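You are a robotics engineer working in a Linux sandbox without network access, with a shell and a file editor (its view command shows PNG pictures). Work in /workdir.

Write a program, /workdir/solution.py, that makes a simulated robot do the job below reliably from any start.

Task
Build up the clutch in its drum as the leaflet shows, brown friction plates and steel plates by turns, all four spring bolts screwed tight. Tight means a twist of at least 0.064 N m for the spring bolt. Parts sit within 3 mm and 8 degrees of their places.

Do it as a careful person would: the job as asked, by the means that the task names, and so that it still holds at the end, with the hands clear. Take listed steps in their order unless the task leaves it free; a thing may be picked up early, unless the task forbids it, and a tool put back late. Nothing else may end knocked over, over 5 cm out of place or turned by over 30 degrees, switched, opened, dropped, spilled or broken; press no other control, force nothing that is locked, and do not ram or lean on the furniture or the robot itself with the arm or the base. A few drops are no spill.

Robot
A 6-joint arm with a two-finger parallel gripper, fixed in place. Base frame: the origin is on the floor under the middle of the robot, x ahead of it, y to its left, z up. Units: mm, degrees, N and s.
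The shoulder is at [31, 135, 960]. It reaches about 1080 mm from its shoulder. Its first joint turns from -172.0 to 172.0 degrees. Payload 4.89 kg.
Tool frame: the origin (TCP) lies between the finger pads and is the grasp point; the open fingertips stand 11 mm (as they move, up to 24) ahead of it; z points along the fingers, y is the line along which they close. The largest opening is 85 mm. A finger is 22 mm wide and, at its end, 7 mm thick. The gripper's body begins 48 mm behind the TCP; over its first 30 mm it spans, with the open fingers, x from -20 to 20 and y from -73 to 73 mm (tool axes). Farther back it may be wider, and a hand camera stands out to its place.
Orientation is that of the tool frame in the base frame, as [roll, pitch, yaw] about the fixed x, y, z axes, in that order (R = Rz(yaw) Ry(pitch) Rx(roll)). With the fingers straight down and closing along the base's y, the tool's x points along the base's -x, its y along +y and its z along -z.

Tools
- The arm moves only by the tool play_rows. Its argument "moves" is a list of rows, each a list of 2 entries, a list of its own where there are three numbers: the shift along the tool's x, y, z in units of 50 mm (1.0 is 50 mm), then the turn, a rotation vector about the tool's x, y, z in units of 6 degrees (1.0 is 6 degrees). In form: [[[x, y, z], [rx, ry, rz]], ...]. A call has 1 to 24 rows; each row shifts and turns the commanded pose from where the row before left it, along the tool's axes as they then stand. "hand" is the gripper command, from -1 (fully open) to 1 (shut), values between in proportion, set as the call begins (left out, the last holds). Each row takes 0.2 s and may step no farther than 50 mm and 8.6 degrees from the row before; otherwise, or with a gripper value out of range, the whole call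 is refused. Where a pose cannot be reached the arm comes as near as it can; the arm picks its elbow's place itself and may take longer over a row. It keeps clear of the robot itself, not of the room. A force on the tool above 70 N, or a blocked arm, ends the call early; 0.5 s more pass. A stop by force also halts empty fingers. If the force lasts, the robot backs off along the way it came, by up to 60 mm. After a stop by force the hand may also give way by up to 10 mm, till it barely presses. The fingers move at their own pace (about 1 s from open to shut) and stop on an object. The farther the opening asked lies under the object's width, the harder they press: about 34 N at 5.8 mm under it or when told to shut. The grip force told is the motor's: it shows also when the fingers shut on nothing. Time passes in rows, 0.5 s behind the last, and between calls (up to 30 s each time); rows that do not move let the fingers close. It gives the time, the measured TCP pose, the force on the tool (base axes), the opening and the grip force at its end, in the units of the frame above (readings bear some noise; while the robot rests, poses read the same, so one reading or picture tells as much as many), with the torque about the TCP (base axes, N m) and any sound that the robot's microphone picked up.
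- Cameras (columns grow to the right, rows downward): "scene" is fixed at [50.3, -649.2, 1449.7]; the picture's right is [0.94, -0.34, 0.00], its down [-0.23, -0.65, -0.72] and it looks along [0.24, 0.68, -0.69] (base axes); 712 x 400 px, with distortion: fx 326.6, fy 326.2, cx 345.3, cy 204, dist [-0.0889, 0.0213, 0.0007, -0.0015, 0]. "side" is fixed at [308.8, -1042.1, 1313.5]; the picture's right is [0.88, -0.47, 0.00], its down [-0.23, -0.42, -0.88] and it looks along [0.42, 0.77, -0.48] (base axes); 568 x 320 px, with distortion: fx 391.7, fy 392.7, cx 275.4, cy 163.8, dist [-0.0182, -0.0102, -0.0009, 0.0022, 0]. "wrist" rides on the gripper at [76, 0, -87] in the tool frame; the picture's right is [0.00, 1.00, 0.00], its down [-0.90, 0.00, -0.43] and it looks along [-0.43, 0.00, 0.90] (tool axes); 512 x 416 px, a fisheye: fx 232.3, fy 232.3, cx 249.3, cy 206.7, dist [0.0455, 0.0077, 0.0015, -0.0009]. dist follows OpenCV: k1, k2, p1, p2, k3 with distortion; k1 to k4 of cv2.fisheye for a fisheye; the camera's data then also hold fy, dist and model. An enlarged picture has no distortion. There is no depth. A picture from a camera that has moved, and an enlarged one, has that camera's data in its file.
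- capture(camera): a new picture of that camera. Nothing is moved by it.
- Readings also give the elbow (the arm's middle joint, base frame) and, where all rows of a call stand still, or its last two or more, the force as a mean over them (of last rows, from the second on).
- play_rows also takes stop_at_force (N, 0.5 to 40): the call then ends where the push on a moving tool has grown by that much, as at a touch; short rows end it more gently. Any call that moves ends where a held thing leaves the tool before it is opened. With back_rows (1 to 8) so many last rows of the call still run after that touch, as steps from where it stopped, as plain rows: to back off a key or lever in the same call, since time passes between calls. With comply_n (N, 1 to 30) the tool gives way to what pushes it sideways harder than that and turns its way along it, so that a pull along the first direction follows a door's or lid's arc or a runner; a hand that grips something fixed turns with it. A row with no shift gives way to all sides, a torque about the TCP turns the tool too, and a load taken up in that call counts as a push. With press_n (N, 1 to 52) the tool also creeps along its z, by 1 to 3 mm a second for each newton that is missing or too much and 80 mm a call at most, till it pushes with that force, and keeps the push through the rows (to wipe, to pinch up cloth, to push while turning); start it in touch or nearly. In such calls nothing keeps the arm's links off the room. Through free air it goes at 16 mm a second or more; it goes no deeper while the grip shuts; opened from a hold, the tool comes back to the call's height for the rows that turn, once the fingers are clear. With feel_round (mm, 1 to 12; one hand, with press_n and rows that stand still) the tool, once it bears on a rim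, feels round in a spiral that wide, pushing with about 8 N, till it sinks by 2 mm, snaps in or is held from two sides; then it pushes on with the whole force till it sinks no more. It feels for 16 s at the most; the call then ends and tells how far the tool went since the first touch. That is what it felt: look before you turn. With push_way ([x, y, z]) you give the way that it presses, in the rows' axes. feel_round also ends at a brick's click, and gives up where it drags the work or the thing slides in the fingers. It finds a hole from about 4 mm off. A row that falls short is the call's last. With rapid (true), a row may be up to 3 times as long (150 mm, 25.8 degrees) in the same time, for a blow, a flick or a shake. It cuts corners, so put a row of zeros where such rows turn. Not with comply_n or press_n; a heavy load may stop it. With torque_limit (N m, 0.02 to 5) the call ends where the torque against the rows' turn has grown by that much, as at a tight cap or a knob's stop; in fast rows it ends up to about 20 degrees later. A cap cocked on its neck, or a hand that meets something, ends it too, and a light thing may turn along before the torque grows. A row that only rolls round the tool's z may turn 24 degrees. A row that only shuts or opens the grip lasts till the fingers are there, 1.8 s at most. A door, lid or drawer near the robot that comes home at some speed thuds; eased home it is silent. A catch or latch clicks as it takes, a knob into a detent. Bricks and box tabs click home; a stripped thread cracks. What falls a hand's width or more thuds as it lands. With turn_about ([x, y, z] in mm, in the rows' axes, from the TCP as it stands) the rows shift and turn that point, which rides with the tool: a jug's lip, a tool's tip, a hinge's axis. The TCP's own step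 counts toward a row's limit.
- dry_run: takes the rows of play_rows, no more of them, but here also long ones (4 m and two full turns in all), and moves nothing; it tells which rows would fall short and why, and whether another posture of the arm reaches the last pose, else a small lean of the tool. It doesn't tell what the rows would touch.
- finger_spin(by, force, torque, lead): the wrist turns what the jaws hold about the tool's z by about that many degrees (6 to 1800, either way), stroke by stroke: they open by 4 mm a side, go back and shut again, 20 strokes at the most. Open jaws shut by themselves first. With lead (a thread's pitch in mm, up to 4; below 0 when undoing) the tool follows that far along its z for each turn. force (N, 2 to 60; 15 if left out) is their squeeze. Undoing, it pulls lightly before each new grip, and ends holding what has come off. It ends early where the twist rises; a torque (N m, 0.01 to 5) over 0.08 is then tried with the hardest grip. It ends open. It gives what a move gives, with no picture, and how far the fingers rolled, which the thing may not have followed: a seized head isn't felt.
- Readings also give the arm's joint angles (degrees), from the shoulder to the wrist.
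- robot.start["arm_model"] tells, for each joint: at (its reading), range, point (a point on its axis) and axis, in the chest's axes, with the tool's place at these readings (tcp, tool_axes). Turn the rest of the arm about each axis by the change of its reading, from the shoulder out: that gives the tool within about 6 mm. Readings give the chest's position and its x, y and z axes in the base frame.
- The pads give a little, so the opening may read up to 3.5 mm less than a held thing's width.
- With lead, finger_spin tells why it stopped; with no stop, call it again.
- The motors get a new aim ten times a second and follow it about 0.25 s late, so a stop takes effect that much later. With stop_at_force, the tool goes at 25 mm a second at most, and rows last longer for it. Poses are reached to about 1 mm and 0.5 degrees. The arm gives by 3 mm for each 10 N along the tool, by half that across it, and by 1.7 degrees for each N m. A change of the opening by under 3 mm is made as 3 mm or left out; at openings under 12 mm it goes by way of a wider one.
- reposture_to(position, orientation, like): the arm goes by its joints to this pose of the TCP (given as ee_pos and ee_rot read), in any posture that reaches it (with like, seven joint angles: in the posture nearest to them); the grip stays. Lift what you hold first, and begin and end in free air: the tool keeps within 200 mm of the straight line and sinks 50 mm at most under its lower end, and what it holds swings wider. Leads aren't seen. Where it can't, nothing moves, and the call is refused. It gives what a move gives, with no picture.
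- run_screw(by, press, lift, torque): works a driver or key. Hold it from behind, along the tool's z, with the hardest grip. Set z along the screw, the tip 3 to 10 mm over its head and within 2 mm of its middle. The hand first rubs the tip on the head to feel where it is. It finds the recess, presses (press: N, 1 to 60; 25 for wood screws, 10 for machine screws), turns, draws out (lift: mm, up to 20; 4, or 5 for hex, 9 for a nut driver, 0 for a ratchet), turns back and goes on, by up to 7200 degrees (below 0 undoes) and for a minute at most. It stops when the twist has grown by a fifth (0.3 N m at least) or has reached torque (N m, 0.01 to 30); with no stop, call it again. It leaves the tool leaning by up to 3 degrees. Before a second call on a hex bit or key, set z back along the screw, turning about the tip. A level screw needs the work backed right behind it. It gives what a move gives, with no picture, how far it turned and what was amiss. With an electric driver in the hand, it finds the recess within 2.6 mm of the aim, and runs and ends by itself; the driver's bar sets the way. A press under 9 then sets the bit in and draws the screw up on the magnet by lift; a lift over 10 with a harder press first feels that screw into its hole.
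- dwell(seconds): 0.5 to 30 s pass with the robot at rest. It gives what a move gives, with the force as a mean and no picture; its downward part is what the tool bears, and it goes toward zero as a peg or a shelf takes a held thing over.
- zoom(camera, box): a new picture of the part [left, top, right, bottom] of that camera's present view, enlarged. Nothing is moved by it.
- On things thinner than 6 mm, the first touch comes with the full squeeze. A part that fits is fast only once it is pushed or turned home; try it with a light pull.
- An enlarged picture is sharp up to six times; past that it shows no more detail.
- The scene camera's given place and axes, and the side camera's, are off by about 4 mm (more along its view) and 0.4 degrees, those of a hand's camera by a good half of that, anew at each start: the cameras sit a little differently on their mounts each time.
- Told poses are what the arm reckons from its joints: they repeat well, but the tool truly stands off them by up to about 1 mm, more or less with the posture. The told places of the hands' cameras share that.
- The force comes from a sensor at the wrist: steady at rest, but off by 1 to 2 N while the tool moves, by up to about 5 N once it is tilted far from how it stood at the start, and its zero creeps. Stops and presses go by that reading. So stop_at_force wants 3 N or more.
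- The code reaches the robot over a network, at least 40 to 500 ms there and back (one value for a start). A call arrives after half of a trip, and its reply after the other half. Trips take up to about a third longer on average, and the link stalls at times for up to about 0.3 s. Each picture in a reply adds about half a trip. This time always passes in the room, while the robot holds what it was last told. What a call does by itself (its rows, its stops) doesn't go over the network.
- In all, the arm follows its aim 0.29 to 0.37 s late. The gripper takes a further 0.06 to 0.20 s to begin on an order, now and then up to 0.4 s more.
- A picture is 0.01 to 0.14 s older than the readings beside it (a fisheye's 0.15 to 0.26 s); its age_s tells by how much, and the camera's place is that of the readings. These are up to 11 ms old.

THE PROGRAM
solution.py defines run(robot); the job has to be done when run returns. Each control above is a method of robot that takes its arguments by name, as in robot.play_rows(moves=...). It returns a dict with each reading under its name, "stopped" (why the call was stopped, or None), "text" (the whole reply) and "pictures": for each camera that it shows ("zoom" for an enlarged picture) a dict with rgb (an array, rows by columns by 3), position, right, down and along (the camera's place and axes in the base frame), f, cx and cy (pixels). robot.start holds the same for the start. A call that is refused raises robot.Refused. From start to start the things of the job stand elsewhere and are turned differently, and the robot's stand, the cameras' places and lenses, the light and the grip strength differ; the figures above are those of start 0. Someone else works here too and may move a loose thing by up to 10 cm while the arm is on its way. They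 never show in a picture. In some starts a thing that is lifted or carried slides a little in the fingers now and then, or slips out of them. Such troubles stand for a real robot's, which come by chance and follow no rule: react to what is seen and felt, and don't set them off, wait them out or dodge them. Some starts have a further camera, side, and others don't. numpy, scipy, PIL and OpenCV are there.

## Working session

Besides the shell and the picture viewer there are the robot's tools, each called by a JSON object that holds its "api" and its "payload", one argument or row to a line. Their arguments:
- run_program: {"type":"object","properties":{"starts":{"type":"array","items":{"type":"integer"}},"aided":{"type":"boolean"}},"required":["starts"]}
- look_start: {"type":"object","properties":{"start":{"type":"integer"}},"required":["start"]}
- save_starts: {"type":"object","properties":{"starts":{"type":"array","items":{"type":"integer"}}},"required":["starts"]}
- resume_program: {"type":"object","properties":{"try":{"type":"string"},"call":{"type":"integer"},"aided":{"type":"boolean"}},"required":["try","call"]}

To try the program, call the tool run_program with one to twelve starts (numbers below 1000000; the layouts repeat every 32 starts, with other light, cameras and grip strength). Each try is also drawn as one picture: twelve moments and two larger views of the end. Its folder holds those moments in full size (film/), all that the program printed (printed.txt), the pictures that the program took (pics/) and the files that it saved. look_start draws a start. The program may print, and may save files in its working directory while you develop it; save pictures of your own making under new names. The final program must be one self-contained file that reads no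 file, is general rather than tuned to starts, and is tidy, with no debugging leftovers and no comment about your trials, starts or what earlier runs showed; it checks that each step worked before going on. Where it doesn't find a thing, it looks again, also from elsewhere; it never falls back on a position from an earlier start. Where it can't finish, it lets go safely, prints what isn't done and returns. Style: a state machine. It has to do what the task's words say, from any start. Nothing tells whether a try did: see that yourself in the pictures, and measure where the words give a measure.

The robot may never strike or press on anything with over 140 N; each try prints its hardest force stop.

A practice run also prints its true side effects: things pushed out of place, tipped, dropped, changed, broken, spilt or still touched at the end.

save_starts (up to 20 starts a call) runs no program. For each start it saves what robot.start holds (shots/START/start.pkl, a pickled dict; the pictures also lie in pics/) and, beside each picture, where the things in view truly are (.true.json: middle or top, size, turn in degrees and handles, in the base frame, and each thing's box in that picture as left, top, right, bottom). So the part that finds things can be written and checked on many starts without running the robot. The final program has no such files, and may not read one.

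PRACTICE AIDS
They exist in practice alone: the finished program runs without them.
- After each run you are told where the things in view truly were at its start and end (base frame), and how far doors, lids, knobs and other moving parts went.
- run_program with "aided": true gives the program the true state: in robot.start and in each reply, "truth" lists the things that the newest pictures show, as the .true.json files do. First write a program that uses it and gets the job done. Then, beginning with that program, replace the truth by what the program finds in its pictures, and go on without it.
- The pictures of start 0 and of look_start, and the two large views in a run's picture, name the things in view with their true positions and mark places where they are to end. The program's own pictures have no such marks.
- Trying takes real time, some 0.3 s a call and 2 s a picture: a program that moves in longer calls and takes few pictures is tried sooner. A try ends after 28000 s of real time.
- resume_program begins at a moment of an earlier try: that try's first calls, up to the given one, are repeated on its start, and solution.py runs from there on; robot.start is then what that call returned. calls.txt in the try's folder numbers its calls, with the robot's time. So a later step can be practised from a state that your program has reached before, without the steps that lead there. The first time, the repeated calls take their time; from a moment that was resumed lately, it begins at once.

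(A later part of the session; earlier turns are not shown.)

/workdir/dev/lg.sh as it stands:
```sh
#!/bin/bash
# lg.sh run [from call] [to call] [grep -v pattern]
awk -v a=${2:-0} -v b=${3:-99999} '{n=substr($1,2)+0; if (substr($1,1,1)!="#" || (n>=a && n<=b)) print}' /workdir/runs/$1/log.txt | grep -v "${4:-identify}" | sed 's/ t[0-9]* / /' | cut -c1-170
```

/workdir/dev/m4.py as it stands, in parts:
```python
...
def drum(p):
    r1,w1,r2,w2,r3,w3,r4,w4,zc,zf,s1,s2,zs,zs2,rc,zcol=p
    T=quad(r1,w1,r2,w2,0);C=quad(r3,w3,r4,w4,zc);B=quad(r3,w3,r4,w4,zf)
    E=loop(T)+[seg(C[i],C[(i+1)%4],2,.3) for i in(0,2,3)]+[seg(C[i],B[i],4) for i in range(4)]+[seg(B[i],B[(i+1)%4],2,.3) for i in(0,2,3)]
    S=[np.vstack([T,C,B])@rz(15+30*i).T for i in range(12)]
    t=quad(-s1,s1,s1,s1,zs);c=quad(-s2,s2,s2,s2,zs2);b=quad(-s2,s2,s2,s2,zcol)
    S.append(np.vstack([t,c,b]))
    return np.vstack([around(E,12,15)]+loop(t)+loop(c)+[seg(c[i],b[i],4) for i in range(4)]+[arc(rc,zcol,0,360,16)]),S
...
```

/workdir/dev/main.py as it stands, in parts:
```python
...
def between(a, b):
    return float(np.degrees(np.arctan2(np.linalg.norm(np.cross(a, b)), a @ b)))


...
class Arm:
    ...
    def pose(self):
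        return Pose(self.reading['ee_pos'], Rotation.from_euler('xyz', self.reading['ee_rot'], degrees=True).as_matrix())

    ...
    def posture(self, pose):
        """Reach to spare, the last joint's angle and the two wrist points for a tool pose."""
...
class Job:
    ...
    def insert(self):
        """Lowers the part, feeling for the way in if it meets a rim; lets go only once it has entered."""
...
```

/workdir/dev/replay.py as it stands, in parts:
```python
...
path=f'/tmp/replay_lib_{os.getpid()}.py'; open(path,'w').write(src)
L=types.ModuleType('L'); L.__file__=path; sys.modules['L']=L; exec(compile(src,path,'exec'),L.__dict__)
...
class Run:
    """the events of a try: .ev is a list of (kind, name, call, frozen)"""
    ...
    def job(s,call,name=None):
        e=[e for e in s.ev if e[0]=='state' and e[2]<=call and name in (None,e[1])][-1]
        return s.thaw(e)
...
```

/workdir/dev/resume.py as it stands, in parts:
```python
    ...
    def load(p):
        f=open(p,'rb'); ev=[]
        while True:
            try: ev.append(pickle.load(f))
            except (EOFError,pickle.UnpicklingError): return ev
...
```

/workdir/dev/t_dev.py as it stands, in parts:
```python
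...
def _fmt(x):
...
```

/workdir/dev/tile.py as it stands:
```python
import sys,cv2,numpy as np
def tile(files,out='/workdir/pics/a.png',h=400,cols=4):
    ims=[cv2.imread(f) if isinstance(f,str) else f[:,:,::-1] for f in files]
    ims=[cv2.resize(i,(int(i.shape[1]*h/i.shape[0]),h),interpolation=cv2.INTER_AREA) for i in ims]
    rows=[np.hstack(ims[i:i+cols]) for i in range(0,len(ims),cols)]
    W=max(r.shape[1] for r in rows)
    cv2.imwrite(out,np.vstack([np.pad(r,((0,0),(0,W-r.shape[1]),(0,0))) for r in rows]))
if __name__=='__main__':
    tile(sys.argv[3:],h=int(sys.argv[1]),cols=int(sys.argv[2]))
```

```bash
cd /workdir; cat src/a_geometry.py src/c_arm.py
```

```text
"""Builds up a multi-plate clutch in its drum.

Order of the leaflet: thrust washer, hub, four friction plates and three steel
plates by turns, pressure plate, four springs, four spring bolts.

Every part is found by fitting a model of its edges to pictures of the wrist
camera, is measured again in the hand, and is checked where it was put.
Lengths are in mm and angles in degrees.
"""
import contextlib
import functools
import itertools

import cv2
import numpy as np
from scipy.spatial import ConvexHull
from scipy.spatial.transform import Rotation

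UP = np.array([0.0, 0.0, 1.0])


# ---------------------------------------------------------------- geometry

def unit(v):
    return v / np.maximum(np.linalg.norm(v, axis=-1, keepdims=True), 1e-9)


def turn(vector):
    """Rotation matrix of a rotation vector."""
    return cv2.Rodrigues(np.radians(np.asarray(vector, float)))[0]


def turn_vector(matrix):
    return Rotation.from_matrix(matrix).as_rotvec(degrees=True)


def about_z(angle):
    return turn([0, 0, angle])


def heading(angle):
    return about_z(angle)[:, 0]


def bearing(v):
    return float(np.degrees(np.arctan2(v[1], v[0])))


def wrap(angle, period=360.0):
    return (angle + period / 2) % period - period / 2


def between(a, b):
    return float(np.degrees(np.arctan2(np.linalg.norm(np.cross(a, b)), a @ b)))


def swing(a, b):
    """The least rotation that takes direction a to direction b."""
    axis = np.cross(a, b)
    if np.linalg.norm(axis) < 1e-9:
        axis = np.cross(a, [1.0, 0.1, 0.0])
    return turn(unit(axis) * between(a, b))


def apart(a, b):
    """Distance as seen from above."""
    return float(np.hypot(a[0] - b[0], a[1] - b[1]))


def at_height(p, z):
    return np.array([p[0], p[1], z], float)


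def grid(half, step):
    """Level shifts that fill a square."""
    steps = np.arange(-int(half / step), int(half / step) + 1) * step
    return np.stack([*np.meshgrid(steps, steps), np.zeros((len(steps),) * 2)], -1)


class Pose:
    """A place and an orientation."""

    def __init__(self, p=(0, 0, 0), R=None):
        self.p = np.array(p, float)
        self.R = np.eye(3) if R is None else np.array(R, float)

    def __matmul__(self, other):
        return Pose(self(other.p), self.R @ other.R)

    def __call__(self, points):
        return np.asarray(points, float) @ self.R.T + self.p

    @property
    def inv(self):
        return Pose(-self.p @ self.R, self.R.T)

    @property
    def axis(self):
        return self.R[:, 2]

    @property
    def tilt(self):
        return between(self.axis, UP)

    @property
    def yaw(self):
        return bearing((swing(self.axis, UP) @ self.R)[:, 0])

    def shifted(self, by):
        return Pose(self.p + by, self.R)

    def raised(self, by):
        return self.shifted(UP * by)

    def varied(self, x):
        """Shifted by x[:3] and turned by x[3:], both in its own axes."""
        return self @ Pose(x[:3], turn(x[3:]))


def level(p, yaw=0.0):
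    return Pose(p, about_z(yaw))


# ------------------------------------------------------------------ the arm

HAND_DOWN = np.diag([-1.0, 1.0, -1.0])
STILL = [[0, 0, 0], [0, 0, 0]]
FULL_OPENING = 85.0


def tip_lead(opening):
    """How far the fingertips stand ahead of the TCP; they swing on a parallel link."""
    return float(np.sqrt(57.5 ** 2 - (opening / 2 - 5.7) ** 2)) - 33.0


def hand_down(yaw, back=UP):
    """Tool axes with the wrist towards `back`; at yaw 0 the camera is on the robot's side."""
    return swing(UP, back) @ about_z(yaw) @ HAND_DOWN


@functools.lru_cache(None)
def hand_shape(opening):
    """The gripper, in the tool's axes."""
    y, tip = opening / 2, tip_lead(opening)
    pad = box((-11, 11), (y, y + 7), (tip, tip - 38))
    back = np.vstack([box((-9, 9), (y + 5, y + 7), (tip - 3.5,)), box((-9, 9), (y + 5, y + 13), (tip - 7, tip - 38))])
    link = np.vstack([box((-14, 14), (y + 4, y + 10), (tip - 20,)), box((-20, 20), (y + 1, y + 14), (tip - 38,)),
                      box((-20, 20), (y, y + 31), (tip - 47,)), box((-20, 20), (5, min(73, y + 48)), (-85,))])
    body = [box((-20, 20), (-42, 42), (-60, -80)), box((-38, 38), (-42, 42), (-78, -260))]
    return Shape('hand', [], [lump * [1, side, 1] for lump in (pad, back, link) for side in (-1, 1)] + body)


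CAMERA_HOUSING = Shape('camera', [], [box((35, 114), (-34, 34), (-68, -136))])


class Arm:
    """Moves the tool, keeps track of the commanded pose and knows the arm's reach."""

    def __init__(self, robot):
        self.robot = robot
        self.reading = robot.start
        self.aim = self.pose
        model = robot.start['arm_model']
        points = np.array(model['point']) + robot.start['chest position']
        pitch, wrist_axis = np.array(model['axis'][1]), np.array(model['axis'][5])
        tcp = np.array(model['tcp']) + robot.start['chest position']
        span = lambda a, b: np.linalg.norm(np.cross(points[a] - points[b], pitch))
        self.shoulder = at_height(points[0], points[1][2])
        self.side_offset = (tcp - points[0]) @ pitch
        self.stretch = span(3, 1) + span(4, 3)
        self.wrist_link = abs((points[6] - points[5]) @ wrist_axis)
        self.tool_length = (tcp - points[5]) @ self.pose.axis
        self.most_roll = np.abs(model['range'][-1]).min() - 4

    @property
    def pose(self):
        return Pose(self.reading['ee_pos'], Rotation.from_euler('xyz', self.reading['ee_rot'], degrees=True).as_matrix())

    @property
    def opening(self):
        return self.reading['opening']

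    @property
    def force(self):
        return np.array(self.reading.get('mean force', self.reading['ft_force']))

    @property
    def lost_load(self):
        return 'left the tool' in (self.reading['stopped'] or '')

    def pinches(self, width):
        return self.reading['grasp_force'] > 2.5 and -4.5 < self.opening - width < 2.5

    def outward(self, p):
        """Bearing of a place as seen from the arm's first axis."""
        return bearing(p - self.shoulder)

    def posture(self, pose):
        """Reach to spare, the last joint's angle and the two wrist points for a tool pose."""
        wrist = pose.p - self.tool_length * pose.axis
        radius = max(apart(wrist, self.shoulder), self.side_offset + 1)
        pitch = heading(self.outward(wrist) - np.degrees(np.arcsin(self.side_offset / radius)) + 90)
        link = unit(np.cross(pose.axis, pitch))
        forearm_end = wrist - self.wrist_link * link
        spare = self.stretch - np.linalg.norm(forearm_end - self.side_offset * pitch - self.shoulder)
        roll = bearing([-pose.R[:, 0] @ link, pose.R[:, 1] @ link])
        return spare, roll, (wrist, forearm_end, forearm_end - self.side_offset * pitch)

    def reaches(self, pose, spare=4.0):
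        left, roll, _ = self.posture(pose)
        return left >= spare and abs(roll) < self.most_roll

    def drawn_in(self, pose, spare=6.0):
        """The pose, brought towards the robot as far as needed to be in reach."""
        for _ in range(8):
            short = spare - self.posture(pose)[0]
            if short <= 0:
                break
            pose = pose.shifted(-(short + 0.2) * heading(self.outward(pose.p)))
        return pose

    def line_to(self, start, goal, step, angle_step=7.2):
        """Poses along a straight way; the hand never rolls through its joint's stop.

        Its lean either stays as it is or turns along with it, whichever suits the two ends better.
        """
        def split(pose):
            lean = swing(UP, -pose.axis)
            rolled = self.outward(pose.p) - self.posture(pose)[1]
            return turn_vector(lean), rolled + wrap(bearing((lean.T @ pose.R @ HAND_DOWN)[:, 0]) - rolled)
        (lean0, yaw0), (lean1, yaw1) = split(start), split(goal)
        along = min((0.0, yaw1 - yaw0), key=lambda angle: np.linalg.norm(lean1 - about_z(angle) @ lean0))
        change = about_z(-along) @ lean1 - lean0
        rotation = np.hypot(np.linalg.norm(change), yaw1 - yaw0)
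        count = int(np.ceil(max(np.linalg.norm(goal.p - start.p) / step, rotation / angle_step, 1e-6)))
        return [Pose(start.p + (goal.p - start.p) * t,
                     turn(about_z(along * t) @ (lean0 + change * t)) @ about_z(yaw0 + (yaw1 - yaw0) * t) @ HAND_DOWN)
                for t in np.arange(1, count + 1) / count]

    def move(self, *goals, step=40.0, settle=False, **options):
        """Goes through the goals in straight lines; returns why it stopped early, if it did.

        Rows are relative, so small errors add up; they are dropped wherever the arm may settle in free air.
        """
        way = [self.aim]
        for goal in goals:
            for pose in self.line_to(way[-1], goal, step):
                way += self.line_to(way[-1], self.drawn_in(pose, 1.0), 48, 8.0)
        way += [way[-1]] * 2 * settle
        while len(way) > 1:
            part, way = way[:25], way[min(24, len(way) - 1):]
            steps = [a.inv @ b for a, b in zip(part, part[1:])]
            rows = [[(s.p / 50).round(5).tolist(), (turn_vector(s.R) / 6).round(5).tolist()] for s in steps]
            self.reading = self.robot.play_rows(moves=rows, **options)
            self.aim = part[-1]
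            if self.reading['stopped']:
                self.aim = self.nearest_on(part)
                return self.reading['stopped']
        if settle:
            self.aim = self.pose
        return None

    def feel_to(self, goal, back, force):
        """Comes to a goal from the direction `back`, settling once on the way; tells whether it met something."""
        return bool(self.move(goal.shifted(back), step=4, settle=True, stop_at_force=force)
                    or self.move(goal, goal, step=3, stop_at_force=force))

    def nearest_on(self, way):
        """The pose on a way that the tool got to."""
        now = self.pose
        fine = [pose for a, b in zip(way, way[1:]) for pose in [a] + self.line_to(a, b, 0.25)]
        return min(fine, key=lambda pose: np.linalg.norm(pose.p - now.p) + np.linalg.norm(pose.R - now.R) * 40)

    def rest(self):
        """Lets the arm settle and takes its pose as the commanded one."""
        self.reading = self.robot.play_rows(moves=[STILL] * 2)
        self.aim = self.pose

    def set_hand(self, opening):
        self.reading = self.robot.play_rows(moves=[STILL], hand=float(np.clip(1 - 2 * opening / FULL_OPENING, -1, 1)))
```

```bash
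cd /workdir; cat src/e_bench.py src/f_grips.py
```

```text
# ---------------------------------------------------------------- the bench

FOUND = {DRUM: 0.55, KIT: 0.45, RACK: 0.45, HUB: 0.5, PRESSURE: 0.58, FRICTION: 0.45, STEEL: 0.55,
         WASHER: 0.42, SPRING: 0.55, BOLT: 0.5}
SMALL = (WASHER, SPRING, BOLT)


class Thing:
    def __init__(self, shape, pose):
        self.shape, self.pose = shape, pose

    def __iter__(self):
        return iter((self.shape, self.pose))

    @property
    def middle(self):
        return self.pose(self.shape.middle)

    @property
    def heights(self):
        return self.pose(self.shape.corners)[:, 2]


def at_rest(shape, pose):
    """A measured pose with the tilt at which the thing lies on a level top, if it is near that."""
    tilts, tolerance = {BOLT: (BOLT.tilts, 7), SPRING: ((90,), 7), WASHER: ((0,), 3)}.get(shape, ((0,), 1))
    tilt = min(tilts, key=lambda tilt: abs(tilt - pose.tilt))
    if abs(tilt - pose.tilt) > tolerance:
        return pose
    R = swing(pose.axis, about_z(bearing(pose.axis)) @ turn([0, tilt, 0]) @ UP) @ pose.R
    return Pose(pose(shape.middle) - R @ shape.middle, R)


def in_view(shape, spot, view):
    """About how much of a thing at a spot a view would show."""
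    return view.shows(spot + arc(0.7 * shape.radius, 0, 12)[:, :3]).mean()


def blobs(mask, places, least, most):
    """Middles of the patches of a mask whose area lies in a range, the largest first."""
    count, _, stats, middles = cv2.connectedComponentsWithStats(mask)
    areas = stats[:, cv2.CC_STAT_AREA] * apart(places[0, 0], places[0, 1]) ** 2
    return [places[int(middles[i, 1]), int(middles[i, 0])] for i in np.argsort(-areas) if i and least < areas[i] < most]


def morphed(image, kind, size):
    return cv2.morphologyEx(image, kind, np.ones((size, size), np.uint8))


class Bench:
    """What is known of the things on the bench, and how they are found in pictures."""

    def __init__(self, drum):
        self.drum = drum
        self.fixed = [drum, Thing(BASE, drum.pose)]
        self.loose, self.fitted = [], []
        self.not_there = []     # finds that a closer look did not bear out
        self.keep_out = Thing(KEEP_OUT, drum.pose @ Pose((150, 0, 0)))

    @property
    def top(self):
        return self.drum.pose.p[2]

    @property
    def things(self):
        return self.fixed + self.loose + self.fitted

    def near(self, p, distance, *but):
        return [thing for thing in self.things if thing not in but and apart(thing.middle, p) < distance + thing.shape.radius]

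    def known(self, shape):
        return [thing for thing in self.things if thing.shape is shape]

    def missing(self, shape):
        return {KIT: 1, RACK: 2}.get(shape, ORDER.count(shape)) - len(self.known(shape))

    def in_front(self, p, *but):
        """The things that may hide something at a place."""
        return [thing for thing in self.near(p, 75, *but) if thing.shape not in (RACK, BASE)]

    def lying_on(self, part):
        """The loose things that would be lifted along with a flat part."""
        if part.shape in (SPRING, BOLT):
            return []
        radii = np.hypot(*part.shape.corners[:, :2].T)
        inner = radii.min() if part.shape in (WASHER, FRICTION, STEEL) else 0
        found = []
        for thing in self.loose:
            points = (part.pose.inv @ thing.pose)(thing.shape.skin)
            radius = np.hypot(*points[:, :2].T)
            over = points[(radius > inner + 1) & (radius < radii.max() + 2), 2]
            if thing is not part and len(over) > 5 and over.mean() > part.shape.outline[0, 2] - 0.5:
                found.append(thing)
        return found

    def spots(self, shape, views, centre, half):
        """Rough middles of what may be a thing of this shape.

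        With each come the views to judge it by, the turns to try, and how far off it may be across and along the first view.
        """
        if shape.outline is None:
            return [(spot, [view] + [v for v in views if v is not view], resting_turns(shape), 7, 18)
                    for view in views for spot in self.patches(shape, view, centre, half)]
        board = shape in (KIT, RACK)
        yaws = np.arange(0, 90, 200 / shape.radius) if board else [0]
        levels = [0] if board else [RAIL_TOP, 3] + [DRUM_TOP] * (apart(centre, self.drum.middle) < half + 60)
        found = [sighting for z in levels for sighting in sightings(shape, views, at_height(centre, self.top + z), half, yaws, 10)]
        spots = []
        for score, pose in sorted(found, key=lambda sighting: -sighting[0]):
            if score > 0.25:
                spot = pose(shape.middle)
                turns = [about_z(pose.yaw + yaw) for yaw in range(0, shape.period, 90)] if board else resting_turns(shape)
                spots.append((spot, sorted(views, key=lambda view: view.grain(spot) / (in_view(shape, spot, view) + 0.01) ** 2), turns, 5, 10))
        return spots

    def leaning_spots(self, shape, views, centre, half):
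        """The same for a flat thing that has fallen and leans on something."""
        centre = at_height(centre, self.top + 0.8 * shape.radius + 5)
        found = [(*sighting, view) for view in views for sighting in leaning_sightings(shape, view, centre, half, 8)]
        return [(spot, [view] + [v for v in views if v is not view], [R @ about_z(spin) for R in turns for spin in spins_of(shape)], 4, 40)
                for _, spot, turns, view in sorted(found, key=lambda sighting: -sighting[0])]

    def patches(self, shape, view, centre, half):
        """Blue patches for springs, patches of bright metal for bolts, that no known part accounts for."""
        places = at_height(centre, self.top + 20) + grid(half, 1.0)
        accounted = [SPRING] if shape is SPRING else [DRUM] + ORDER
        mask = view.without([thing for thing in self.near(centre, 1.5 * half) if thing.shape in accounted], view.clear, 2)
        image, mask = view.laid_on(places, view.image / view.camera.grey, mask)
        if shape is SPRING:
            blue = image[..., 2] - image[..., 1] > 0.22 * (image[..., 2] + 12)
            return blobs(morphed(blue * mask, cv2.MORPH_CLOSE, 5), places, 60, 2000)
        white = image.min(2)
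        surround = morphed(morphed(cv2.medianBlur(white, 5), cv2.MORPH_CLOSE, 9), cv2.MORPH_OPEN, 31)
        metal = (white > 1.2 * surround + 8) & (white > 0.8 * image.max(2))
        return blobs(morphed(metal * mask, cv2.MORPH_CLOSE, 7), places, 20, 700)[:8]

    def taken(self, shape, p):
        """Whether a known thing is where the middle of a thing of this shape would be."""
        if shape in SMALL:
            return any(np.linalg.norm(thing.middle - p) < 13 for thing in self.things if thing.shape in SMALL)
        return any(np.linalg.norm((thing.middle - p) * [1, 1, 0.3]) < 10 for thing in self.things if thing.shape not in SMALL)

    def discover(self, shape, views, centre, half, leaning=False):
        """Adds the things of this shape that the views show and that aren't known yet."""
        found, tried = [], []
        for spot, seen, turns, wide, deep in (self.leaning_spots if leaning else self.spots)(shape, views, centre, half):
            if len(tried) >= 12 or sum(share > FOUND[shape] + 0.2 for share, _ in found) >= self.missing(shape):
                break
            if self.taken(shape, spot) or any(apart(spot, p) < 8 for p in tried + [thing.middle for _, thing in found]):
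                continue
            seen = [view for view in seen if in_view(shape, spot, view) > (0.8 if shape in SMALL + (KIT,) else 0.4)]
            if len(seen) < (2 if shape.outline is None else 1):
                continue
            tried.append(spot)
            pose, share = identify(shape, spot, seen[:3], turns, wide, deep, self.in_front(spot))
            thing = Thing(shape, pose)
            log('identify', spot, thing, share, len(seen))
            doubts = sum(old.shape is shape and apart(old.middle, thing.middle) < 8 for old in self.not_there)
            if share > FOUND[shape] + 0.12 * max(0, doubts - 1) and thing.heights.min() > self.top - 5:
                found.append((share, thing))
        for _, thing in sorted(found, key=lambda item: -item[0]):
            if self.missing(shape) > 0 and not self.taken(shape, thing.middle):
                (self.fixed if shape in (KIT, RACK) else self.loose).append(thing)

# -------------------------------------------------------------------- grips

# The tilts at which a part may be set down, with what speaks against each.
SET_DOWN = {SPRING: ((0, 0), (0, 180), (12, 90)), BOLT: ((0, 54), (20, 114), (30, 0))}
MOST_LEAN = 58


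class Grip:
    """The tool's pose in a part's axes and the openings that go with it.

    `closing` turns the closing line about the part's axis and `lean` tips the
    tool about that line.  The point `height` up the part's axis comes to lie
    `across` from the middle of the pads and `overlap` behind the fingertips.
    On a flat ring the fingers reach `below` its underside; a grip that is
    `flush` takes it off a bare top, which the corners of the pads touch.
    """

    def __init__(self, cost, closing, lean, height, across, overlap, width, room, hold, below=None):
        self.cost, self.width, self.hold = cost, width, hold
        self.on_ring, self.flush = below is not None, bool(below == 0)
        self.inside = hold > width
        self.entry = width - room if self.inside else width + room
        self.release = width - 3.5 if self.inside else width + 6
        R = about_z(closing) @ turn([0, lean, 0]) @ HAND_DOWN
        self.tool = Pose(UP * height - R @ [across, 0, tip_lead(width) - overlap], R)

    def centred(self, pose):
        """A part's pose in the tool's axes once the fingers have brought it between them."""
        pinch = self.tool([0, 0, tip_lead(self.width) - 3])
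        R = pose.R if self.width > 30 else swing(pose.R @ self.tool.R[:, 1], [0.0, 1.0, 0.0]) @ pose.R
        return Pose(pose(pinch) * [1, 0, 1] - R @ pinch, R)


def rim_grips(shape, closings, leans, width, hold, flush_from=24):
    """Grips on the inner or outer rim of a flat ring, with the lowest corner of the fingers below its underside.

    From a lean of `flush_from` on, the corners also take it flush.
    """
    middle, depth = shape.height / 2, 2.0 if hold > width else 3.0
    for closing, lean in itertools.product(closings, leans):
        sine, cosine = abs(np.sin(np.radians(lean))), np.cos(np.radians(lean))
        for cost, below, room in [(0, depth + 0.5 + 2 * sine, 9), (2, depth, 5)] + [(20, 0, 5)] * (abs(lean) >= flush_from):
            corner = min(11.0, (middle + below) / max(2 * sine, 1e-6))
            yield Grip(cost + abs(lean) / 5, closing, lean, middle, np.sign(lean) * (corner - 11),
                       (middle + below - corner * sine) / cosine, width, room, hold, below)


def wall_grips(shape, closings, leans, inner, outer, hold=0):
    """Grips across the wall of a flat ring, with one finger inside it and one outside."""
    for side in (-1, 1):
        for grip in rim_grips(shape, closings, leans, outer - inner, hold):
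            grip.cost += 10
            grip.tool = grip.tool @ Pose((0, side * (inner + outer) / 2, 0))
            yield grip


def shaft_grips(closings, leans, height, width, hold, overlaps, cost=0.0):
    """Grips on something upright or round, from any of the given sides."""
    for closing, lean, (extra, overlap) in itertools.product(closings, leans, overlaps):
        for across, room in itertools.product((0, -5, 5), (9, 5)):
            awkward = min(abs(lean), 60) / 5 + 4 * (lean < -30) + abs(across) / 3 + (9 - room) / 2
            yield Grip(cost + extra + awkward, closing, lean, height, across, overlap, width, room, hold)


def lean_cost(tool):
    lean = between(-tool.axis, UP)
    return (lean / 14) ** 2 if lean <= MOST_LEAN else np.inf


def room_cost(room):
    return 2.5 * max(0.0, 3.5 - room) ** 2


def set_down_cost(shape, grip):
    """How awkward it is to set a part down from this grip, tipped about the closing line."""
    costs = []
    for (cost, tilt), side in itertools.product(SET_DOWN[shape], (-1, 1)):
        part = Pose(R=turn(side * tilt * grip.tool.R[:, 1]))
        tool = part @ grip.tool
        room = tool(hand_shape(round(grip.width)).corners)[:, 2].min() - part(shape.corners)[:, 2].min()
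        costs.append(cost + lean_cost(tool) + room_cost(room) if room > 1.2 else np.inf)
    return min(costs)


@functools.lru_cache(None)
def grips_for(shape, direct):
    """The grips on a part; with a direct one it can be put straight into the clutch."""
    def within(limit, step):
        return [lean * step for lean in range(-(limit // step), limit // step + 1)]
    every = range(0, 360, 10)
    if shape is WASHER:
        if direct:
            return list(rim_grips(shape, every, within(48, 8), 38, 30, flush_from=np.inf))
        by_hole = [grip for grip in rim_grips(shape, every, within(32, 8), 3.5, 8) if grip.flush]
        return by_hole + list(wall_grips(shape, range(0, 360, 15), [lean for lean in within(48, 8) if abs(lean) > 8], 9, 19, 7))
    if shape is FRICTION:
        by_wall = [] if direct else wall_grips(shape, range(0, 360, 30), within(56, 4), 44.3, 63.6)
        return [*rim_grips(shape, every, within(36 if direct else 44, 4), 73.3, 78), *by_wall]
    if shape is STEEL:
        by_wall = [] if direct else wall_grips(shape, range(0, 360, 30), within(56, 4), 40.4, 55)
        return [*rim_grips(shape, range(0, 360, 30), within(40 if direct else 44, 2), 66.8, 72), *by_wall]
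    if shape is HUB:
        return list(shaft_grips(range(45, 360, 90), [0] if direct else within(24, 8), 40, 63.6, 0, [(0, 12), (4, 4)]))
    if shape is PRESSURE:
        grips = shaft_grips(range(0, 360, 90) if direct else every, [0] if direct else within(32, 4), 16, 20.8, 0, [(0, 8), (1, 5)])
        return [grip for grip in grips if not direct or abs(grip.tool.p[:2]).max() < 1]
    if shape is SPRING:
        leans = within(56, 8) if direct else [lean for lean in within(120, 15) if abs(lean) >= 60]
        grips = list(shaft_grips(every, leans, 15 if direct else 11, 19, 13, [(0, 5.5), (3, 3), (8, 1.5)]))
        if not direct:
            for closing, room in itertools.product(every, (9, 5)):
                for end in (-90, 90):
                    grip = Grip(14 + (9 - room) / 2, 0, 0, 0, 0, 4, SPRING_LENGTH, room, 18)
                    grip.tool = Pose(shape.middle, about_z(closing) @ turn([end, 0, 0])) @ grip.tool
                    grips.append(grip)
        return grips
    by_flange = list(shaft_grips(every, within(40, 8) if direct else within(144, 6), SHANK + 1.25, 21, 0, [(0, 4.5), (3, 3)], 8))
    if not direct:
        for grip in by_flange:
            grip.cost += set_down_cost(shape, grip)
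        return [grip for grip in by_flange if grip.cost < np.inf]
    by_head = [grip for closing in every
               for grip in shaft_grips([closing], within(12, 6), 20, HEAD_WIDTH, 0, [(0, 2.5), (3, 1.5)], abs(wrap(closing - 30, 60)) / 6)]
    return by_head + by_flange


class Surroundings:
    """The things round a place, as the hand might run into them."""

    def __init__(self, arm, bench, p, *but):
        self.arm, self.top = arm, bench.top
        points = np.vstack([thing.pose(thing.shape.skin) for thing in bench.near(p, 400, *but) + [bench.keep_out]])
        self.tall = points[points[:, 2] > self.top + 22][::8]
        self.points = points[(np.hypot(*(points - p)[:, :2].T) < 190) & (points[:, 2] > self.top + 3)]

    def gap(self, shape, pose, flush=False):
        """About how much room a thing would have; if it is flush, apart from the top that it stands on."""
        corners = pose(shape.corners)
        low, high = corners.min(0) - [6, 6, -2.5 if flush else 6], corners.max(0) + 6
        near = ((self.points > low) & (self.points < high)).all(1)
        return min(corners[:, 2].min() - self.top + 6 * flush, shape.gap(pose.inv(self.points[near])))

    def room(self, tool, openings, flush=False):
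        """About how much room the hand would have, with a margin for the camera and the wrist."""
        wrist = np.array(self.arm.posture(tool)[2])
        least = min(np.linalg.norm(self.tall[:, None] - wrist, axis=2).min(), wrist[:, 2].min() - self.top - RAIL_TOP) - 70
        least = min(least, self.gap(CAMERA_HOUSING, tool))
        for opening in openings:
            if least > -2:
                least = min(least, self.gap(hand_shape(round(opening)), tool, flush))
        return least


def cheapest(options, room_of, least):
    """Of (cost, ...) options the cheapest, once a lack of room has been added to the cost."""
    best = (np.inf, None)
    for option in sorted(options, key=lambda option: option[0]):
        if option[0] >= best[0]:
            break
        room = room_of(option)
        if room >= least:
            best = min(best, (option[0] + room_cost(room), option), key=lambda item: item[0])
    return best


def posture_cost(arm, tool):
    """What speaks against a tool pose; infinite where the arm can't take it or lift from it."""
    if not arm.reaches(tool.raised(25)):
        return np.inf
    roll = abs(arm.posture(tool)[1])
    return lean_cost(tool) + roll / 90 + max(0.0, roll - 155) / 4


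def plan_grip(arm, surroundings, part, direct, least, tried):
    """The best grip on a part as it lies, unlike the tool poses that were tried before: (cost, grip), or (inf, None)."""
    upright = part.pose.inv.R @ UP
    options = []
    for grip in grips_for(part.shape, direct):
        if grip.tool.axis @ upright < -0.55:
            tool = part.pose @ grip.tool
            repeats = sum(apart(tool.p, old.p) < 25 and abs(tool.R[:, 1] @ old.R[:, 1]) > 0.93 for old in tried)
            options.append((grip.cost + 5 * repeats + posture_cost(arm, tool), grip, tool))

    def room_of(option):
        _, grip, tool = option
        return surroundings.room(tool, (grip.entry, grip.width), grip.flush)
    cost, option = cheapest(options, room_of, least)
    return cost, option and option[1]


def plan_release(arm, surroundings, grip, in_hand, seats):
    """Of (cost, pose) seats for the held part the one that the hand gets to best: (cost, pose)."""
    options = [(cost + posture_cost(arm, seat @ in_hand.inv), seat) for cost, seat in seats]

    def room_of(option):
        return surroundings.room((option[1] @ in_hand.inv).raised(4 * grip.on_ring), (grip.release, grip.width))
    cost, option = cheapest(options, room_of, 0.3)
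    return cost, option and option[1]
```

```bash
cd /workdir; dev/lg.sh 043_start335 560 700 | tail -40; sed -n 615,650p runs/043_start335/calls.txt | cut -c1-260
```

```text
#560 locate <bolt [636.4 -399.8 760.1] y48 t2.3> [0.6 0.4 0.3] 0.86
#560 grasp lean 0.00 entry 21.00 cost 0.00 
#564 down False -0.54 [-0.4 0.0 -0.5]
#565 gripped 12.00 25.50
#567 DROP bolt 54.49
#568 dropped the held thing left the tool P[818.2 -216.8 889.9][31.3 176.8 -0.4]
#576 choose <bolt [641.0 -297.1 764.2] y34 t3.0> False 0.67
#581 locate <bolt [641.2 -296.8 764.2] y37 t1.8> [0.2 0.4 0.0] 0.86
#581 grasp lean 0.00 entry 21.00 cost 0.00 
#585 down False 0.02 [0.2 0.1 0.0]
#586 gripped 12.00 25.60
#587 carry 0.04 [839.5 -196.3 826.5]
#589 held bolt [-0.9 0.1 -0.5] [0.0 -0.0 2.0] 0.60
#589 place [-0.4 -0.5 0.0] 0.77
#591 insert False 0.17 [0.2 -0.5 0.2] [-2.8 1.4 7.0]
#598 verify bolt [-0.2 -0.2 0.3] 2.75 -58.43 0.79
#602 on head False [-0.3 0.1 -0.3]
#603 spin TWIST 100.00 [-0.6 -0.7 -0.6]
#610 screwed [0.3 0.1 5.7] 2.50 0.76
#610 hub -0.80 0.92
#610 choose <bolt [596.1 -302.7 763.9] y37 t2.9> False 1.09
#615 locate <bolt [596.6 -302.5 764.9] y37 t2.4> [0.5 0.2 1.1] 0.84
#615 grasp lean 0.00 entry 21.00 cost 0.00 
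#619 down False -0.15 [0.2 -0.3 -0.1]
#620 gripped 12.00 26.10
#621 STOPPED stopped in row 3: the held thing left the tool; the commanded pose is now the measured one
#621 dropped stopped in row 3: the held thing left the tool; the commanded pose is now the measured one P[596.6 -302.7 816.9][80.6 160.9 0.5]
#622 SOUND thud, thud
#638 on clutch <bolt [801.9 -195.8 819.0] y-64 t156.9> 0.61
#638 choose <bolt [774.0 131.2 758.6] y-49 t53.9> False 13.98
#642 STOPPED stopped in row 19: the arm was blocked; the commanded pose is now the measured one
#644 STOPPED stopped in row 3: the arm was blocked; the commanded pose is now the measured one
#645 GiveUp: the way is blocked
#646 STOPPED stopped in row 2: the arm was blocked; the commanded pose is now the measured one
#647 cpu 333.55
615 1414.5 s zoom
616 1417.0 s play_rows
617 1418.5 s play_rows
618 1420.6 s play_rows
619 1422.7 s play_rows
620 1424.0 s play_rows
621 1425.4 s play_rows
622 1426.5 s play_rows
623 1427.8 s play_rows
624 1428.7 s play_rows
625 1430.6 s play_rows
626 1433.5 s play_rows
627 1433.6 s zoom
628 1439.2 s play_rows
629 1439.2 s zoom
630 1442.4 s play_rows
631 1442.5 s zoom
632 1448.0 s play_rows
633 1448.1 s zoom
634 1449.5 s play_rows
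635 1451.2 s play_rows
636 1451.2 s zoom
637 1455.6 s play_rows
638 1455.7 s zoom
639 1467.5 s play_rows
640 1470.8 s play_rows
641 1470.8 s zoom
642 1475.1 s play_rows
643 1476.2 s play_rows
644 1477.3 s play_rows
645 1478.5 s play_rows
646 1479.3 s play_rows
647 1480.7 s play_rows
```

```bash
cd /workdir; cat dev/replay.py; cat dev/t_dev.py; python3 - <<'E'
import pickle
rec=pickle.load(open('runs/043_start335/record.pkl','rb'))
print(type(rec),len(rec))
for i in range(638,648):
    r=rec[i] if not isinstance(rec,dict) else rec.get(i)
    print(i, str(r)[:900])
E
```

```text
"""replays a recorded try offline against the present sources; stops at the record's end or at a differing call"""
import sys,pickle,subprocess,glob,numpy as np,cv2,types,json
sys.path.insert(0,'/workdir/dev')
src=''.join(open(f).read() for f in sorted(glob.glob('/workdir/src/[a-z]_*.py')))+open('/workdir/dev/t_dev.py').read()
import os
path=f'/tmp/replay_lib_{os.getpid()}.py'; open(path,'w').write(src)
L=types.ModuleType('L'); L.__file__=path; sys.modules['L']=L; exec(compile(src,path,'exec'),L.__dict__)
from tile import tile
class End(BaseException): pass
def unpack(r):
    if isinstance(r,dict) and r.get('pictures'):
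        r=dict(r); r['pictures']={k:{**v,'rgb':cv2.imdecode(v['rgb'],1)} for k,v in r['pictures'].items()}
    return r
def records(run):
    f=open(f'/workdir/runs/{run}/record.pkl','rb'); out=[]
    while True:
        try: out.append(pickle.load(f))
        except (EOFError,pickle.UnpicklingError): return out
class Replay:
    class Refused(Exception): pass
    def __init__(s,run,until=1e9):
        s.rec=records(run); s.start=unpack(s.rec[0]); s.n=0; s.t=0; s.until=until
    def __getattr__(s,name):
        def call(**kw):
            if s.n+1>=len(s.rec) or s.n>=s.until: raise End('end of record')
            n,k,r=s.rec[s.n+1]
            if n!=name: raise End(f'call {s.n+1}: {name} instead of {n}')
            s.n+=1
            if isinstance(r,str): raise s.Refused(r)
            s.t=r.get('time_s',s.t)
            return unpack(r)
        return call
VIEWS=[]
_look=L.Camera.look
def look(self,*a):
    v=_look(self,*a); VIEWS.append(v); del VIEWS[:-40]; return v
L.Camera.look=look
JOBS=[]
_init=L.Job.__init__
def init(self,r): JOBS.append(self); _init(self,r)
L.Job.__init__=init
def replay(run,until=1e9,quiet=False,events=False):
    L._LOG['e']=open(f'/workdir/runs/{run}/events.pkl','wb') if events else None
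    r=Replay(run,until); L._LOG['r']=r; L._LOG['f']=open('/dev/null','w') if quiet else sys.stdout; VIEWS.clear()
    try: L._run(r)
    except End as e:
        if not quiet: print('stopped:',e)
    L._LOG['f']=sys.stdout
    return JOBS[-1]
def draw(view,things,scale=2,others=None,blue=False,dot=1):
    im=view.image if not blue else np.dstack([view.blue]*3)*0.6+view.image*0.4
    im=cv2.resize(im.clip(0,255).astype(np.uint8),None,fx=scale,fy=scale,interpolation=cv2.INTER_CUBIC)
    for t in things:
        shape,pose=t
        e=L.visible_edges(shape,pose,view,[o for o in (things if others is None else others) if o is not t and tuple(o)[0] is not L.RACK])
        if not len(e): continue
        e=L.placed(e,pose)
        px,n,f=view.match(shape,e,3.0)
        p=view.pixels(e[:,:3]); ok=f&(abs(((px-p)*n).sum(1))<max(1,(0.5 if shape is L.SPRING else 0.25)/view.grain(pose.p)))
        for q,k in zip(p,ok):
            cv2.circle(im,tuple(((q+0.5)*scale*16-8).astype(int).tolist()),int(12*scale*dot),(0,255,0) if k else (255,0,0),-1,cv2.LINE_AA,4)
    return im
def truth_of(n):
    T={}
    for f in glob.glob(f'/workdir/shots/{n%32}/pics/*.true.json'):
        for x in json.load(open(f))['things']: T[(x['name'],tuple(x['centre']))]=x
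    return list(T.values())
def crop(v,things,p,r,size=300,others=(),blue=False,scale=3):
    p=np.array(p,float); im=draw(v,things,scale,others,blue,max(0.6,2.2*2*r/v.grain(p)/size))
    c=(v.pixels(p)+0.5)*scale-0.5; s=r/v.grain(p)*scale; h=size/2
    return cv2.warpAffine(im,np.array([[h/s,0,h-c[0]*h/s],[0,h/s,h-c[1]*h/s]]),(size,size),flags=cv2.INTER_AREA)
class Run:
    """the events of a try: .ev is a list of (kind, name, call, frozen)"""
    def __init__(s,run):
        s.name=run; s.rec=records(run); s.ev=[]; f=open(f'/workdir/runs/{run}/events.pkl','rb')
        while True:
            try: s.ev.append(pickle.load(f))
            except (EOFError,pickle.UnpicklingError): break
        s.camera=L.thaw([e for e in s.ev if e[0]=='state'][-1][3]).camera
    def view(s,n,opening=None,centre=(0,0,0)):
        r=unpack(s.rec[n][2])
        v=L.View(r['pictures']['zoom'],s.camera,r['opening'] if opening is None else opening,centre); v.n=n; v.opening=opening; return v
    def thaw(s,e,views=True): return L.thaw(e[3],None,s.view if views else None)
    def job(s,call,name=None):
        e=[e for e in s.ev if e[0]=='state' and e[2]<=call and name in (None,e[1])][-1]
        return s.thaw(e)
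    def fits(s,shape=None,where=None,calls=None):
        for e in s.ev:
            if e[0]!='state' and (where is None or e[1] in where) and (calls is None or e[2] in calls) and (shape is None or s.thaw(e,False)[0][0] is shape):
                a,k,out=s.thaw(e); yield types.SimpleNamespace(kind=e[0],where=e[1],n=e[2],shape=a[0],guess=a[1],views=a[2],args=a,kw=k,pose=out[0],share=out[1],others=k.get('others',a[-1] if isinstance(a[-1],(list,tuple)) and len(a)>5 else ()))
if __name__=='__main__':
    replay(sys.argv[1],int(sys.argv[2]) if len(sys.argv)>2 else 1e9)


# ======== development trailer ========
import os, pickle, time, sys, io, base64, traceback

def _fmt(x):
    if isinstance(x, Thing): return f'<{x.shape.name.split()[0]} {_fmt(x.middle)} y{x.pose.yaw:.0f} t{x.pose.tilt:.1f}>'
    if isinstance(x, Pose): return f'P{_fmt(x.p)}{_fmt(turn_vector(x.R))}'
    if isinstance(x, np.ndarray): return '[' + ' '.join(f'{v:.1f}' for v in x.ravel()) + ']'
    if isinstance(x, (float, np.floating)): return f'{x:.2f}'
    if isinstance(x, (list, tuple)): return '(' + ', '.join(_fmt(v) for v in x) + ')'
    if isinstance(x, Shape): return x.name.split()[0]
    x = str(x)
    return 'PUSH' if 'as much as was asked' in x else 'TWIST' if 'twist at the wrist rose' in x else x

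_LOG = {'f': None, 'r': None, 'e': None, 'depth': 0}

def log(*items):
    r = _LOG['r']
    print(f'#{r.n} t{r.t:.0f}' if r else '', *[_fmt(i) for i in items], file=_LOG['f'], flush=True)

class Recorder:
    def __init__(s, robot):
        s.robot, s.start, s.Refused, s.n, s.t = robot, robot.start, robot.Refused, 0, 0
        s.f = open('record.pkl', 'wb'); pickle.dump(s.pack(robot.start), s.f)
    @staticmethod
    def pack(r):
        r = dict(r)
        if r.get('pictures'):
            r['pictures'] = {k: {**v, 'rgb': cv2.imencode('.png', v['rgb'])[1]} for k, v in r['pictures'].items()}
        return r
    def __getattr__(s, name):
        def call(**kw):
            s.n += 1
            try: r = getattr(s.robot, name)(**kw)
            except s.Refused as e:
                pickle.dump((name, kw, str(e)), s.f); s.f.flush(); raise
            s.t = r.get('time_s', s.t)
            pickle.dump((name, kw, s.pack(r)), s.f); s.f.flush()
            if r.get('stopped') and not {'stop_at_force', 'torque', 'feel_round'} & set(kw): log('STOPPED', r['stopped'][:110])
            if r.get('heard'): log('SOUND', r['heard'])
            return r
        return call

_G = globals()

def freeze(x):
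    names = {id(v): k for k, v in _G.items() if isinstance(v, Shape) or (isinstance(v, type) and v.__module__ == _G['__name__'])}
    class P(pickle.Pickler):
        def persistent_id(s, o):
            if o is _LOG['r'] and o is not None: return 'robot'
            if isinstance(o, View): return ('view', o.n, o.opening, o.centre.tolist())
            if isinstance(o, Shape) and o.name == 'hand': return 'CAMERA_HOUSING'
            return names.get(id(o))
    f = io.BytesIO(); P(f).dump(x); return f.getvalue()

def thaw(b, robot=None, view=None):
    class U(pickle.Unpickler):
        def persistent_load(s, k): return robot if k == 'robot' else (view and view(*k[1:])) if isinstance(k, tuple) else _G[k]
    return U(io.BytesIO(b)).load()

def _event(kind, name, x):
    if _LOG['e']:
        pickle.dump((kind, name, _LOG['r'].n, freeze(x)), _LOG['e']); _LOG['e'].flush()

_look = Camera.look
def _looked(self, *a):
    v = _look(self, *a); v.n = self.arm.robot.n; v.opening = self.arm.opening; return v
Camera.look = _looked

def _traced(f):
    def g(*a, **k):
        _LOG['depth'] += 1
        try: out = f(*a, **k)
        finally: _LOG['depth'] -= 1
        if not _LOG['depth']: _event(f.__name__, sys._getframe(1).f_code.co_name, (a, k, out))
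        return out
    return g
fit, identify = _traced(fit), _traced(identify)

def _state(f):
    def g(self):
        _event('state', f.__name__, self)
        return f(self)
    g.__name__ = f.__name__
    return g
for _n in ("find_drum survey choose locate search grasp dropped put_aside carry align insert verify screw finish settle inspect").split():
    if hasattr(Job, _n): setattr(Job, _n, _state(getattr(Job, _n)))

_run = run
_RESUME = None

def run(robot):
    _LOG['f'] = open('log.txt', 'w'); _LOG['r'] = Recorder(robot); _LOG['e'] = open('events.pkl', 'wb')
    try:
        if _RESUME:
            _, state, frozen = min(_RESUME, key=lambda r: abs(r[0] - robot.start.get('time_s', 0)))
            job = thaw(base64.b64decode(frozen), _LOG['r'])
            job.arm.__dict__.setdefault('most_roll', 171); job.bench.__dict__.setdefault('not_there', [])
            job.work(getattr(job, state))
        else:
            _run(_LOG['r'])
    except Exception:
        log(traceback.format_exc()[-700:]); print(traceback.format_exc()[-150:])
    log('cpu', time.process_time())
<class 'dict'> 16
638 None
639 None
640 None
641 None
642 None
643 None
644 None
645 None
646 None
647 None
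```

```bash
cd /workdir; cat > /tmp/b1.py <<'E'
import sys; sys.path.insert(0,'/workdir/dev')
from replay import *
R=Run('043_start335')
for i in range(636,648):
    n,k,r=R.rec[i]
    print(i,n,len(k.get('moves',[])),r['ee_pos'],r['ee_rot'],r['ft_force'],r['joint angles'],r['elbow'],(r['stopped'] or '')[:60])
print(R.rec[642][2]['text'])
print(R.rec[0]['arm_model'])
j=R.job(640)
print(j.bench.drum.pose.p,j.bench.drum.pose.yaw,j.arm.shoulder)
for t in j.bench.things: print(L._fmt(t))
g=j.part.pose@j.grip.tool
print(L._fmt(g), L.between(-g.axis,L.UP), j.arm.posture(g))
E
python3 /tmp/b1.py; ls runs/043_start335 runs/043_start335/film
```

```text
runs/043_start335:
calls.txt
events.pkl
film
film.png
log.txt
pics
printed.txt
record.pkl
solution.py

runs/043_start335/film:
00_0s.png
01_40s.png
02_79s.png
03_125s.png
04_238s.png
05_342s.png
06_502s.png
07_691s.png
08_944s.png
09_1111s.png
10_1297s.png
11_1481s.pngTraceback (most recent call last):
  File "/tmp/b1.py", line 6, in <module>
    print(i,n,len(k.get('moves',[])),r['ee_pos'],r['ee_rot'],r['ft_force'],r['joint angles'],r['elbow'],(r['stopped'] or '')[:60])
                                     ~^^^^^^^^^^
KeyError: 'ee_pos'
```

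```bash
cd /workdir; sed -i 's/^    print(i,n,len/    if "ee_pos" in r: print(i,n,len/' /tmp/b1.py; python3 /tmp/b1.py
```

```text
637 play_rows 18 [820.5, -213.9, 912.8] [179.9, 0.2, -165.4] [-1.7, 0.7, 0.6] [-25.5, 45.0, 0.0, 60.6, 105.7, 89.8, -40.1] [334.1, -122.9, 1260.0] 
639 play_rows 1 [820.5, -213.9, 912.8] [179.9, 0.2, -165.4] [-1.7, 0.6, 0.2] [-25.5, 45.0, 0.0, 60.6, 105.7, 89.8, -40.1] [334.1, -122.9, 1260.0] 
640 play_rows 13 [774.4, 131.9, 849.6] [179.7, -0.2, 179.2] [-0.8, 0.3, 0.0] [-0.3, 40.1, 0.0, 79.4, 119.2, 89.7, 0.5] [334.0, 6.1, 1285.0] 
642 play_rows 20 [764.5, 187.4, 836.2] [179.3, -40.0, -83.5] [-2.4, 1.6, 0.5] [16.4, 49.3, 0.0, 71.3, 111.6, 129.2, -76.7] [367.1, 97.9, 1237.1] stopped in row 19: the arm was blocked; the commanded pose i
643 play_rows 2 [764.4, 187.3, 836.2] [179.3, -40.1, -83.5] [-2.1, 1.3, 0.5] [16.4, 49.4, 0.0, 71.2, 111.5, 129.2, -76.6] [367.8, 97.9, 1236.9] 
644 play_rows 5 [764.1, 186.7, 866.1] [179.5, -40.3, -82.9] [-1.9, 0.6, -0.8] [16.4, 47.0, 0.0, 71.0, 109.6, 129.6, -77.4] [355.9, 95.0, 1249.9] stopped in row 3: the arm was blocked; the commanded pose is
645 play_rows 2 [764.0, 186.7, 866.1] [179.5, -40.3, -83.0] [-1.6, 1.2, -0.9] [16.4, 47.0, 0.0, 71.0, 109.6, 129.6, -77.4] [355.9, 95.0, 1249.9] 
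646 play_rows 2 [763.9, 186.7, 869.3] [179.6, -40.3, -83.0] [-2.7, 1.4, -0.2] [16.5, 46.8, 0.0, 71.0, 109.3, 129.6, -77.3] [355.0, 94.0, 1251.1] stopped in row 2: the arm was blocked; the commanded pose is
647 play_rows 1 [763.7, 186.7, 869.1] [179.6, -40.3, -83.0] [-2.9, 1.1, -0.2] [16.4, 46.8, 0.0, 71.0, 109.3, 129.6, -77.3] [355.0, 94.0, 1251.1] 
time_s: 1475.1
ee_pos: [764.5, 187.4, 836.2]
ee_rot: [179.3, -40.0, -83.5]
ft_force: [-2.4, 1.6, 0.5]
mean force: [1.17, -2.61, 0.84]
ft_torque: [-0.15, -0.17, 0.14]
opening: 60.3
grasp_force: 0.0
joint angles: [16.4, 49.3, 0.0, 71.3, 111.6, 129.2, -76.7]
elbow: [367.1, 97.9, 1237.1]
joints allow a turn about the tool's z of: [250.0, -90.0]
the wrist leant on something, up to 44 N
chest position: [0.0, -0.2, 959.9]
chest axes: [[1.0, 0.0001, -0.0001], [-0.0001, 1.0, 0.0002], [0.0001, -0.0002, 1.0]]
stops so far: 1
stopped in row 19: the arm was blocked; the commanded pose is now the measured one
{'at': [-78.23, -3.56, 0.0, 112.53, 108.97, 90.01, -78.23], 'range': [[-170.0, 170.0], [-95.0, 112.0], [0.0, 0.0], [2.0, 164.0], [-66.0, 273.0], [-170.0, 170.0], [-175.0, 175.0]], 'point': [[60.0, 0.0, 0.0], [195.1, 28.2, 0.0], [195.1, 28.2, 0.0], [61.5, 27.2, 424.2], [137.1, -335.7, 296.7], [261.4, -309.7, 296.7], [281.8, -407.6, 196.7]], 'axis': [[0.0, 0.0, 1.0], [0.979, 0.2041, 0.0], [0.0, 0.0, 0.0], [0.979, 0.2041, 0.0], [-0.979, -0.2041, 0.0], [-0.2041, 0.979, 0.0001], [-0.0002, 0.0001, -1.0]], 'slides': [False, False, False, False, False, False, False], 'tcp': [281.8, -407.6, 54.7], 'tool_axes': [[-1.0, 0.0, 0.0002], [0.0, 1.0, 0.0001], [-0.0002, 0.0001, -1.0]]}
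[ 820.82271911 -214.43513281  739.73965066] -0.20685260661244417 [ 59.9   0.  959.9]
<drum [820.8 -214.4 780.3] y-0 t0.0>
<base [820.8 -214.4 743.7] y-0 t0.0>
<rack [760.8 -543.3 749.9] y-1 t0.4>
<rack [774.2 131.4 750.2] y11 t0.4>
<kit [640.8 -297.0 753.4] y7 t0.2>
<bolt [774.0 131.2 758.6] y-49 t53.9>
<bolt [712.8 -230.9 750.1] y93 t112.9>
<bolt [801.9 -195.8 819.0] y-64 t156.9>
<washer [820.8 -214.4 780.7] y110 t0.0>
<hub [820.8 -214.4 806.6] y-1 t0.0>
<friction [820.8 -214.4 787.5] y0 t0.0>
<steel [820.8 -214.4 790.2] y-0 t0.0>
<friction [820.8 -214.4 793.0] y-30 t0.0>
<steel [820.8 -214.4 795.7] y-0 t0.0>
<friction [820.8 -214.4 798.5] y-30 t0.0>
<steel [820.8 -214.4 801.2] y30 t0.0>
<friction [820.8 -214.4 804.0] y-0 t0.0>
<pressure [820.8 -214.4 816.2] y90 t0.0>
<spring [839.3 -196.1 820.7] y80 t0.0>
<spring [802.6 -195.9 820.7] y10 t0.0>
<spring [802.3 -232.7 820.7] y80 t0.0>
<spring [839.0 -233.0 820.7] y70 t0.0>
<bolt [839.5 -196.3 832.7] y30 t0.0>
P[770.9 148.3 783.1][113.3 -93.9 43.1] 41.90329183121379 (np.float64(180.69851216175323), -85.48921225702387, (array([742.09608802, 307.35695761, 963.16644325]), array([645.18382139, 283.3005392 , 968.89790243]), array([677.45495805, 153.29494372, 968.89790243])))
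```

View /workdir/runs/043_start335/film/11_1481s.png

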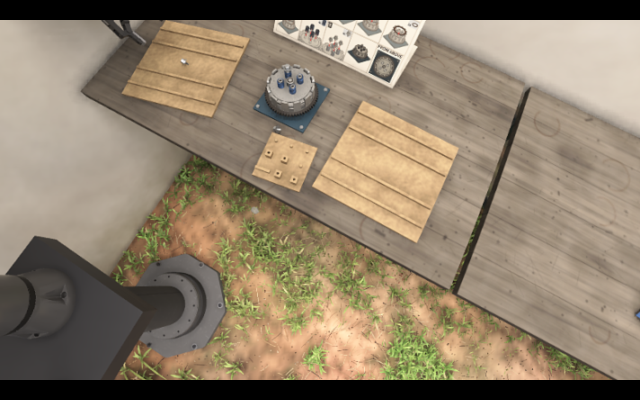

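```bash
cd /workdir; ls shots/15/pics shots/15; python3 - <<'E'
import cv2,glob,numpy as np
ims=[]
for n in range(16):
    f=sorted(glob.glob(f'shots/{n}/pics/*scene.png'))[0]
    im=cv2.imread(f); im=cv2.resize(im,(480,270),interpolation=cv2.INTER_AREA)
    cv2.putText(im,str(n),(5,25),0,0.8,(0,0,255),2); ims.append(im)
cv2.imwrite('/tmp/v1.png',np.vstack([np.hstack(ims[i:i+4]) for i in range(0,16,4)]))
E
grep -n "KEEP_OUT" -B2 -A3 src/b_shapes.py; grep -l "leant" runs/*/record.pkl | head -50
```

```text
shots/15:
pics
start.pkl

shots/15/pics:
000_scene.json
000_scene.png
000_scene.true.json
000_side.json
000_side.png
000_side.true.json
000_wrist.json
000_wrist.png
000_wrist.true.json
248-DRUM, KIT, RACK = drum_shape(), kit_shape(), rack_shape()
249-BASE = Shape('base plate', [], [box((-81, 81), (-81, 81), (0, 8))])
250:KEEP_OUT = Shape('room for the leaflet', [], [box((0, 4), (-190, 190), (0, 270))])
251-POST = Shape('post', [arc(3.1, -1.1, 20, shade=1), arc(POST_RADIUS - 0.1, -0.9, 24)], [cylinder(POST_RADIUS - 0.2, -20, -1.3)])
252-HUB, BOLT = hub_shape(), bolt_shape()
253-FRICTION, STEEL, PRESSURE = friction_shape(), steel_shape(), pressure_shape()
runs/043_start335/record.pkl
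```

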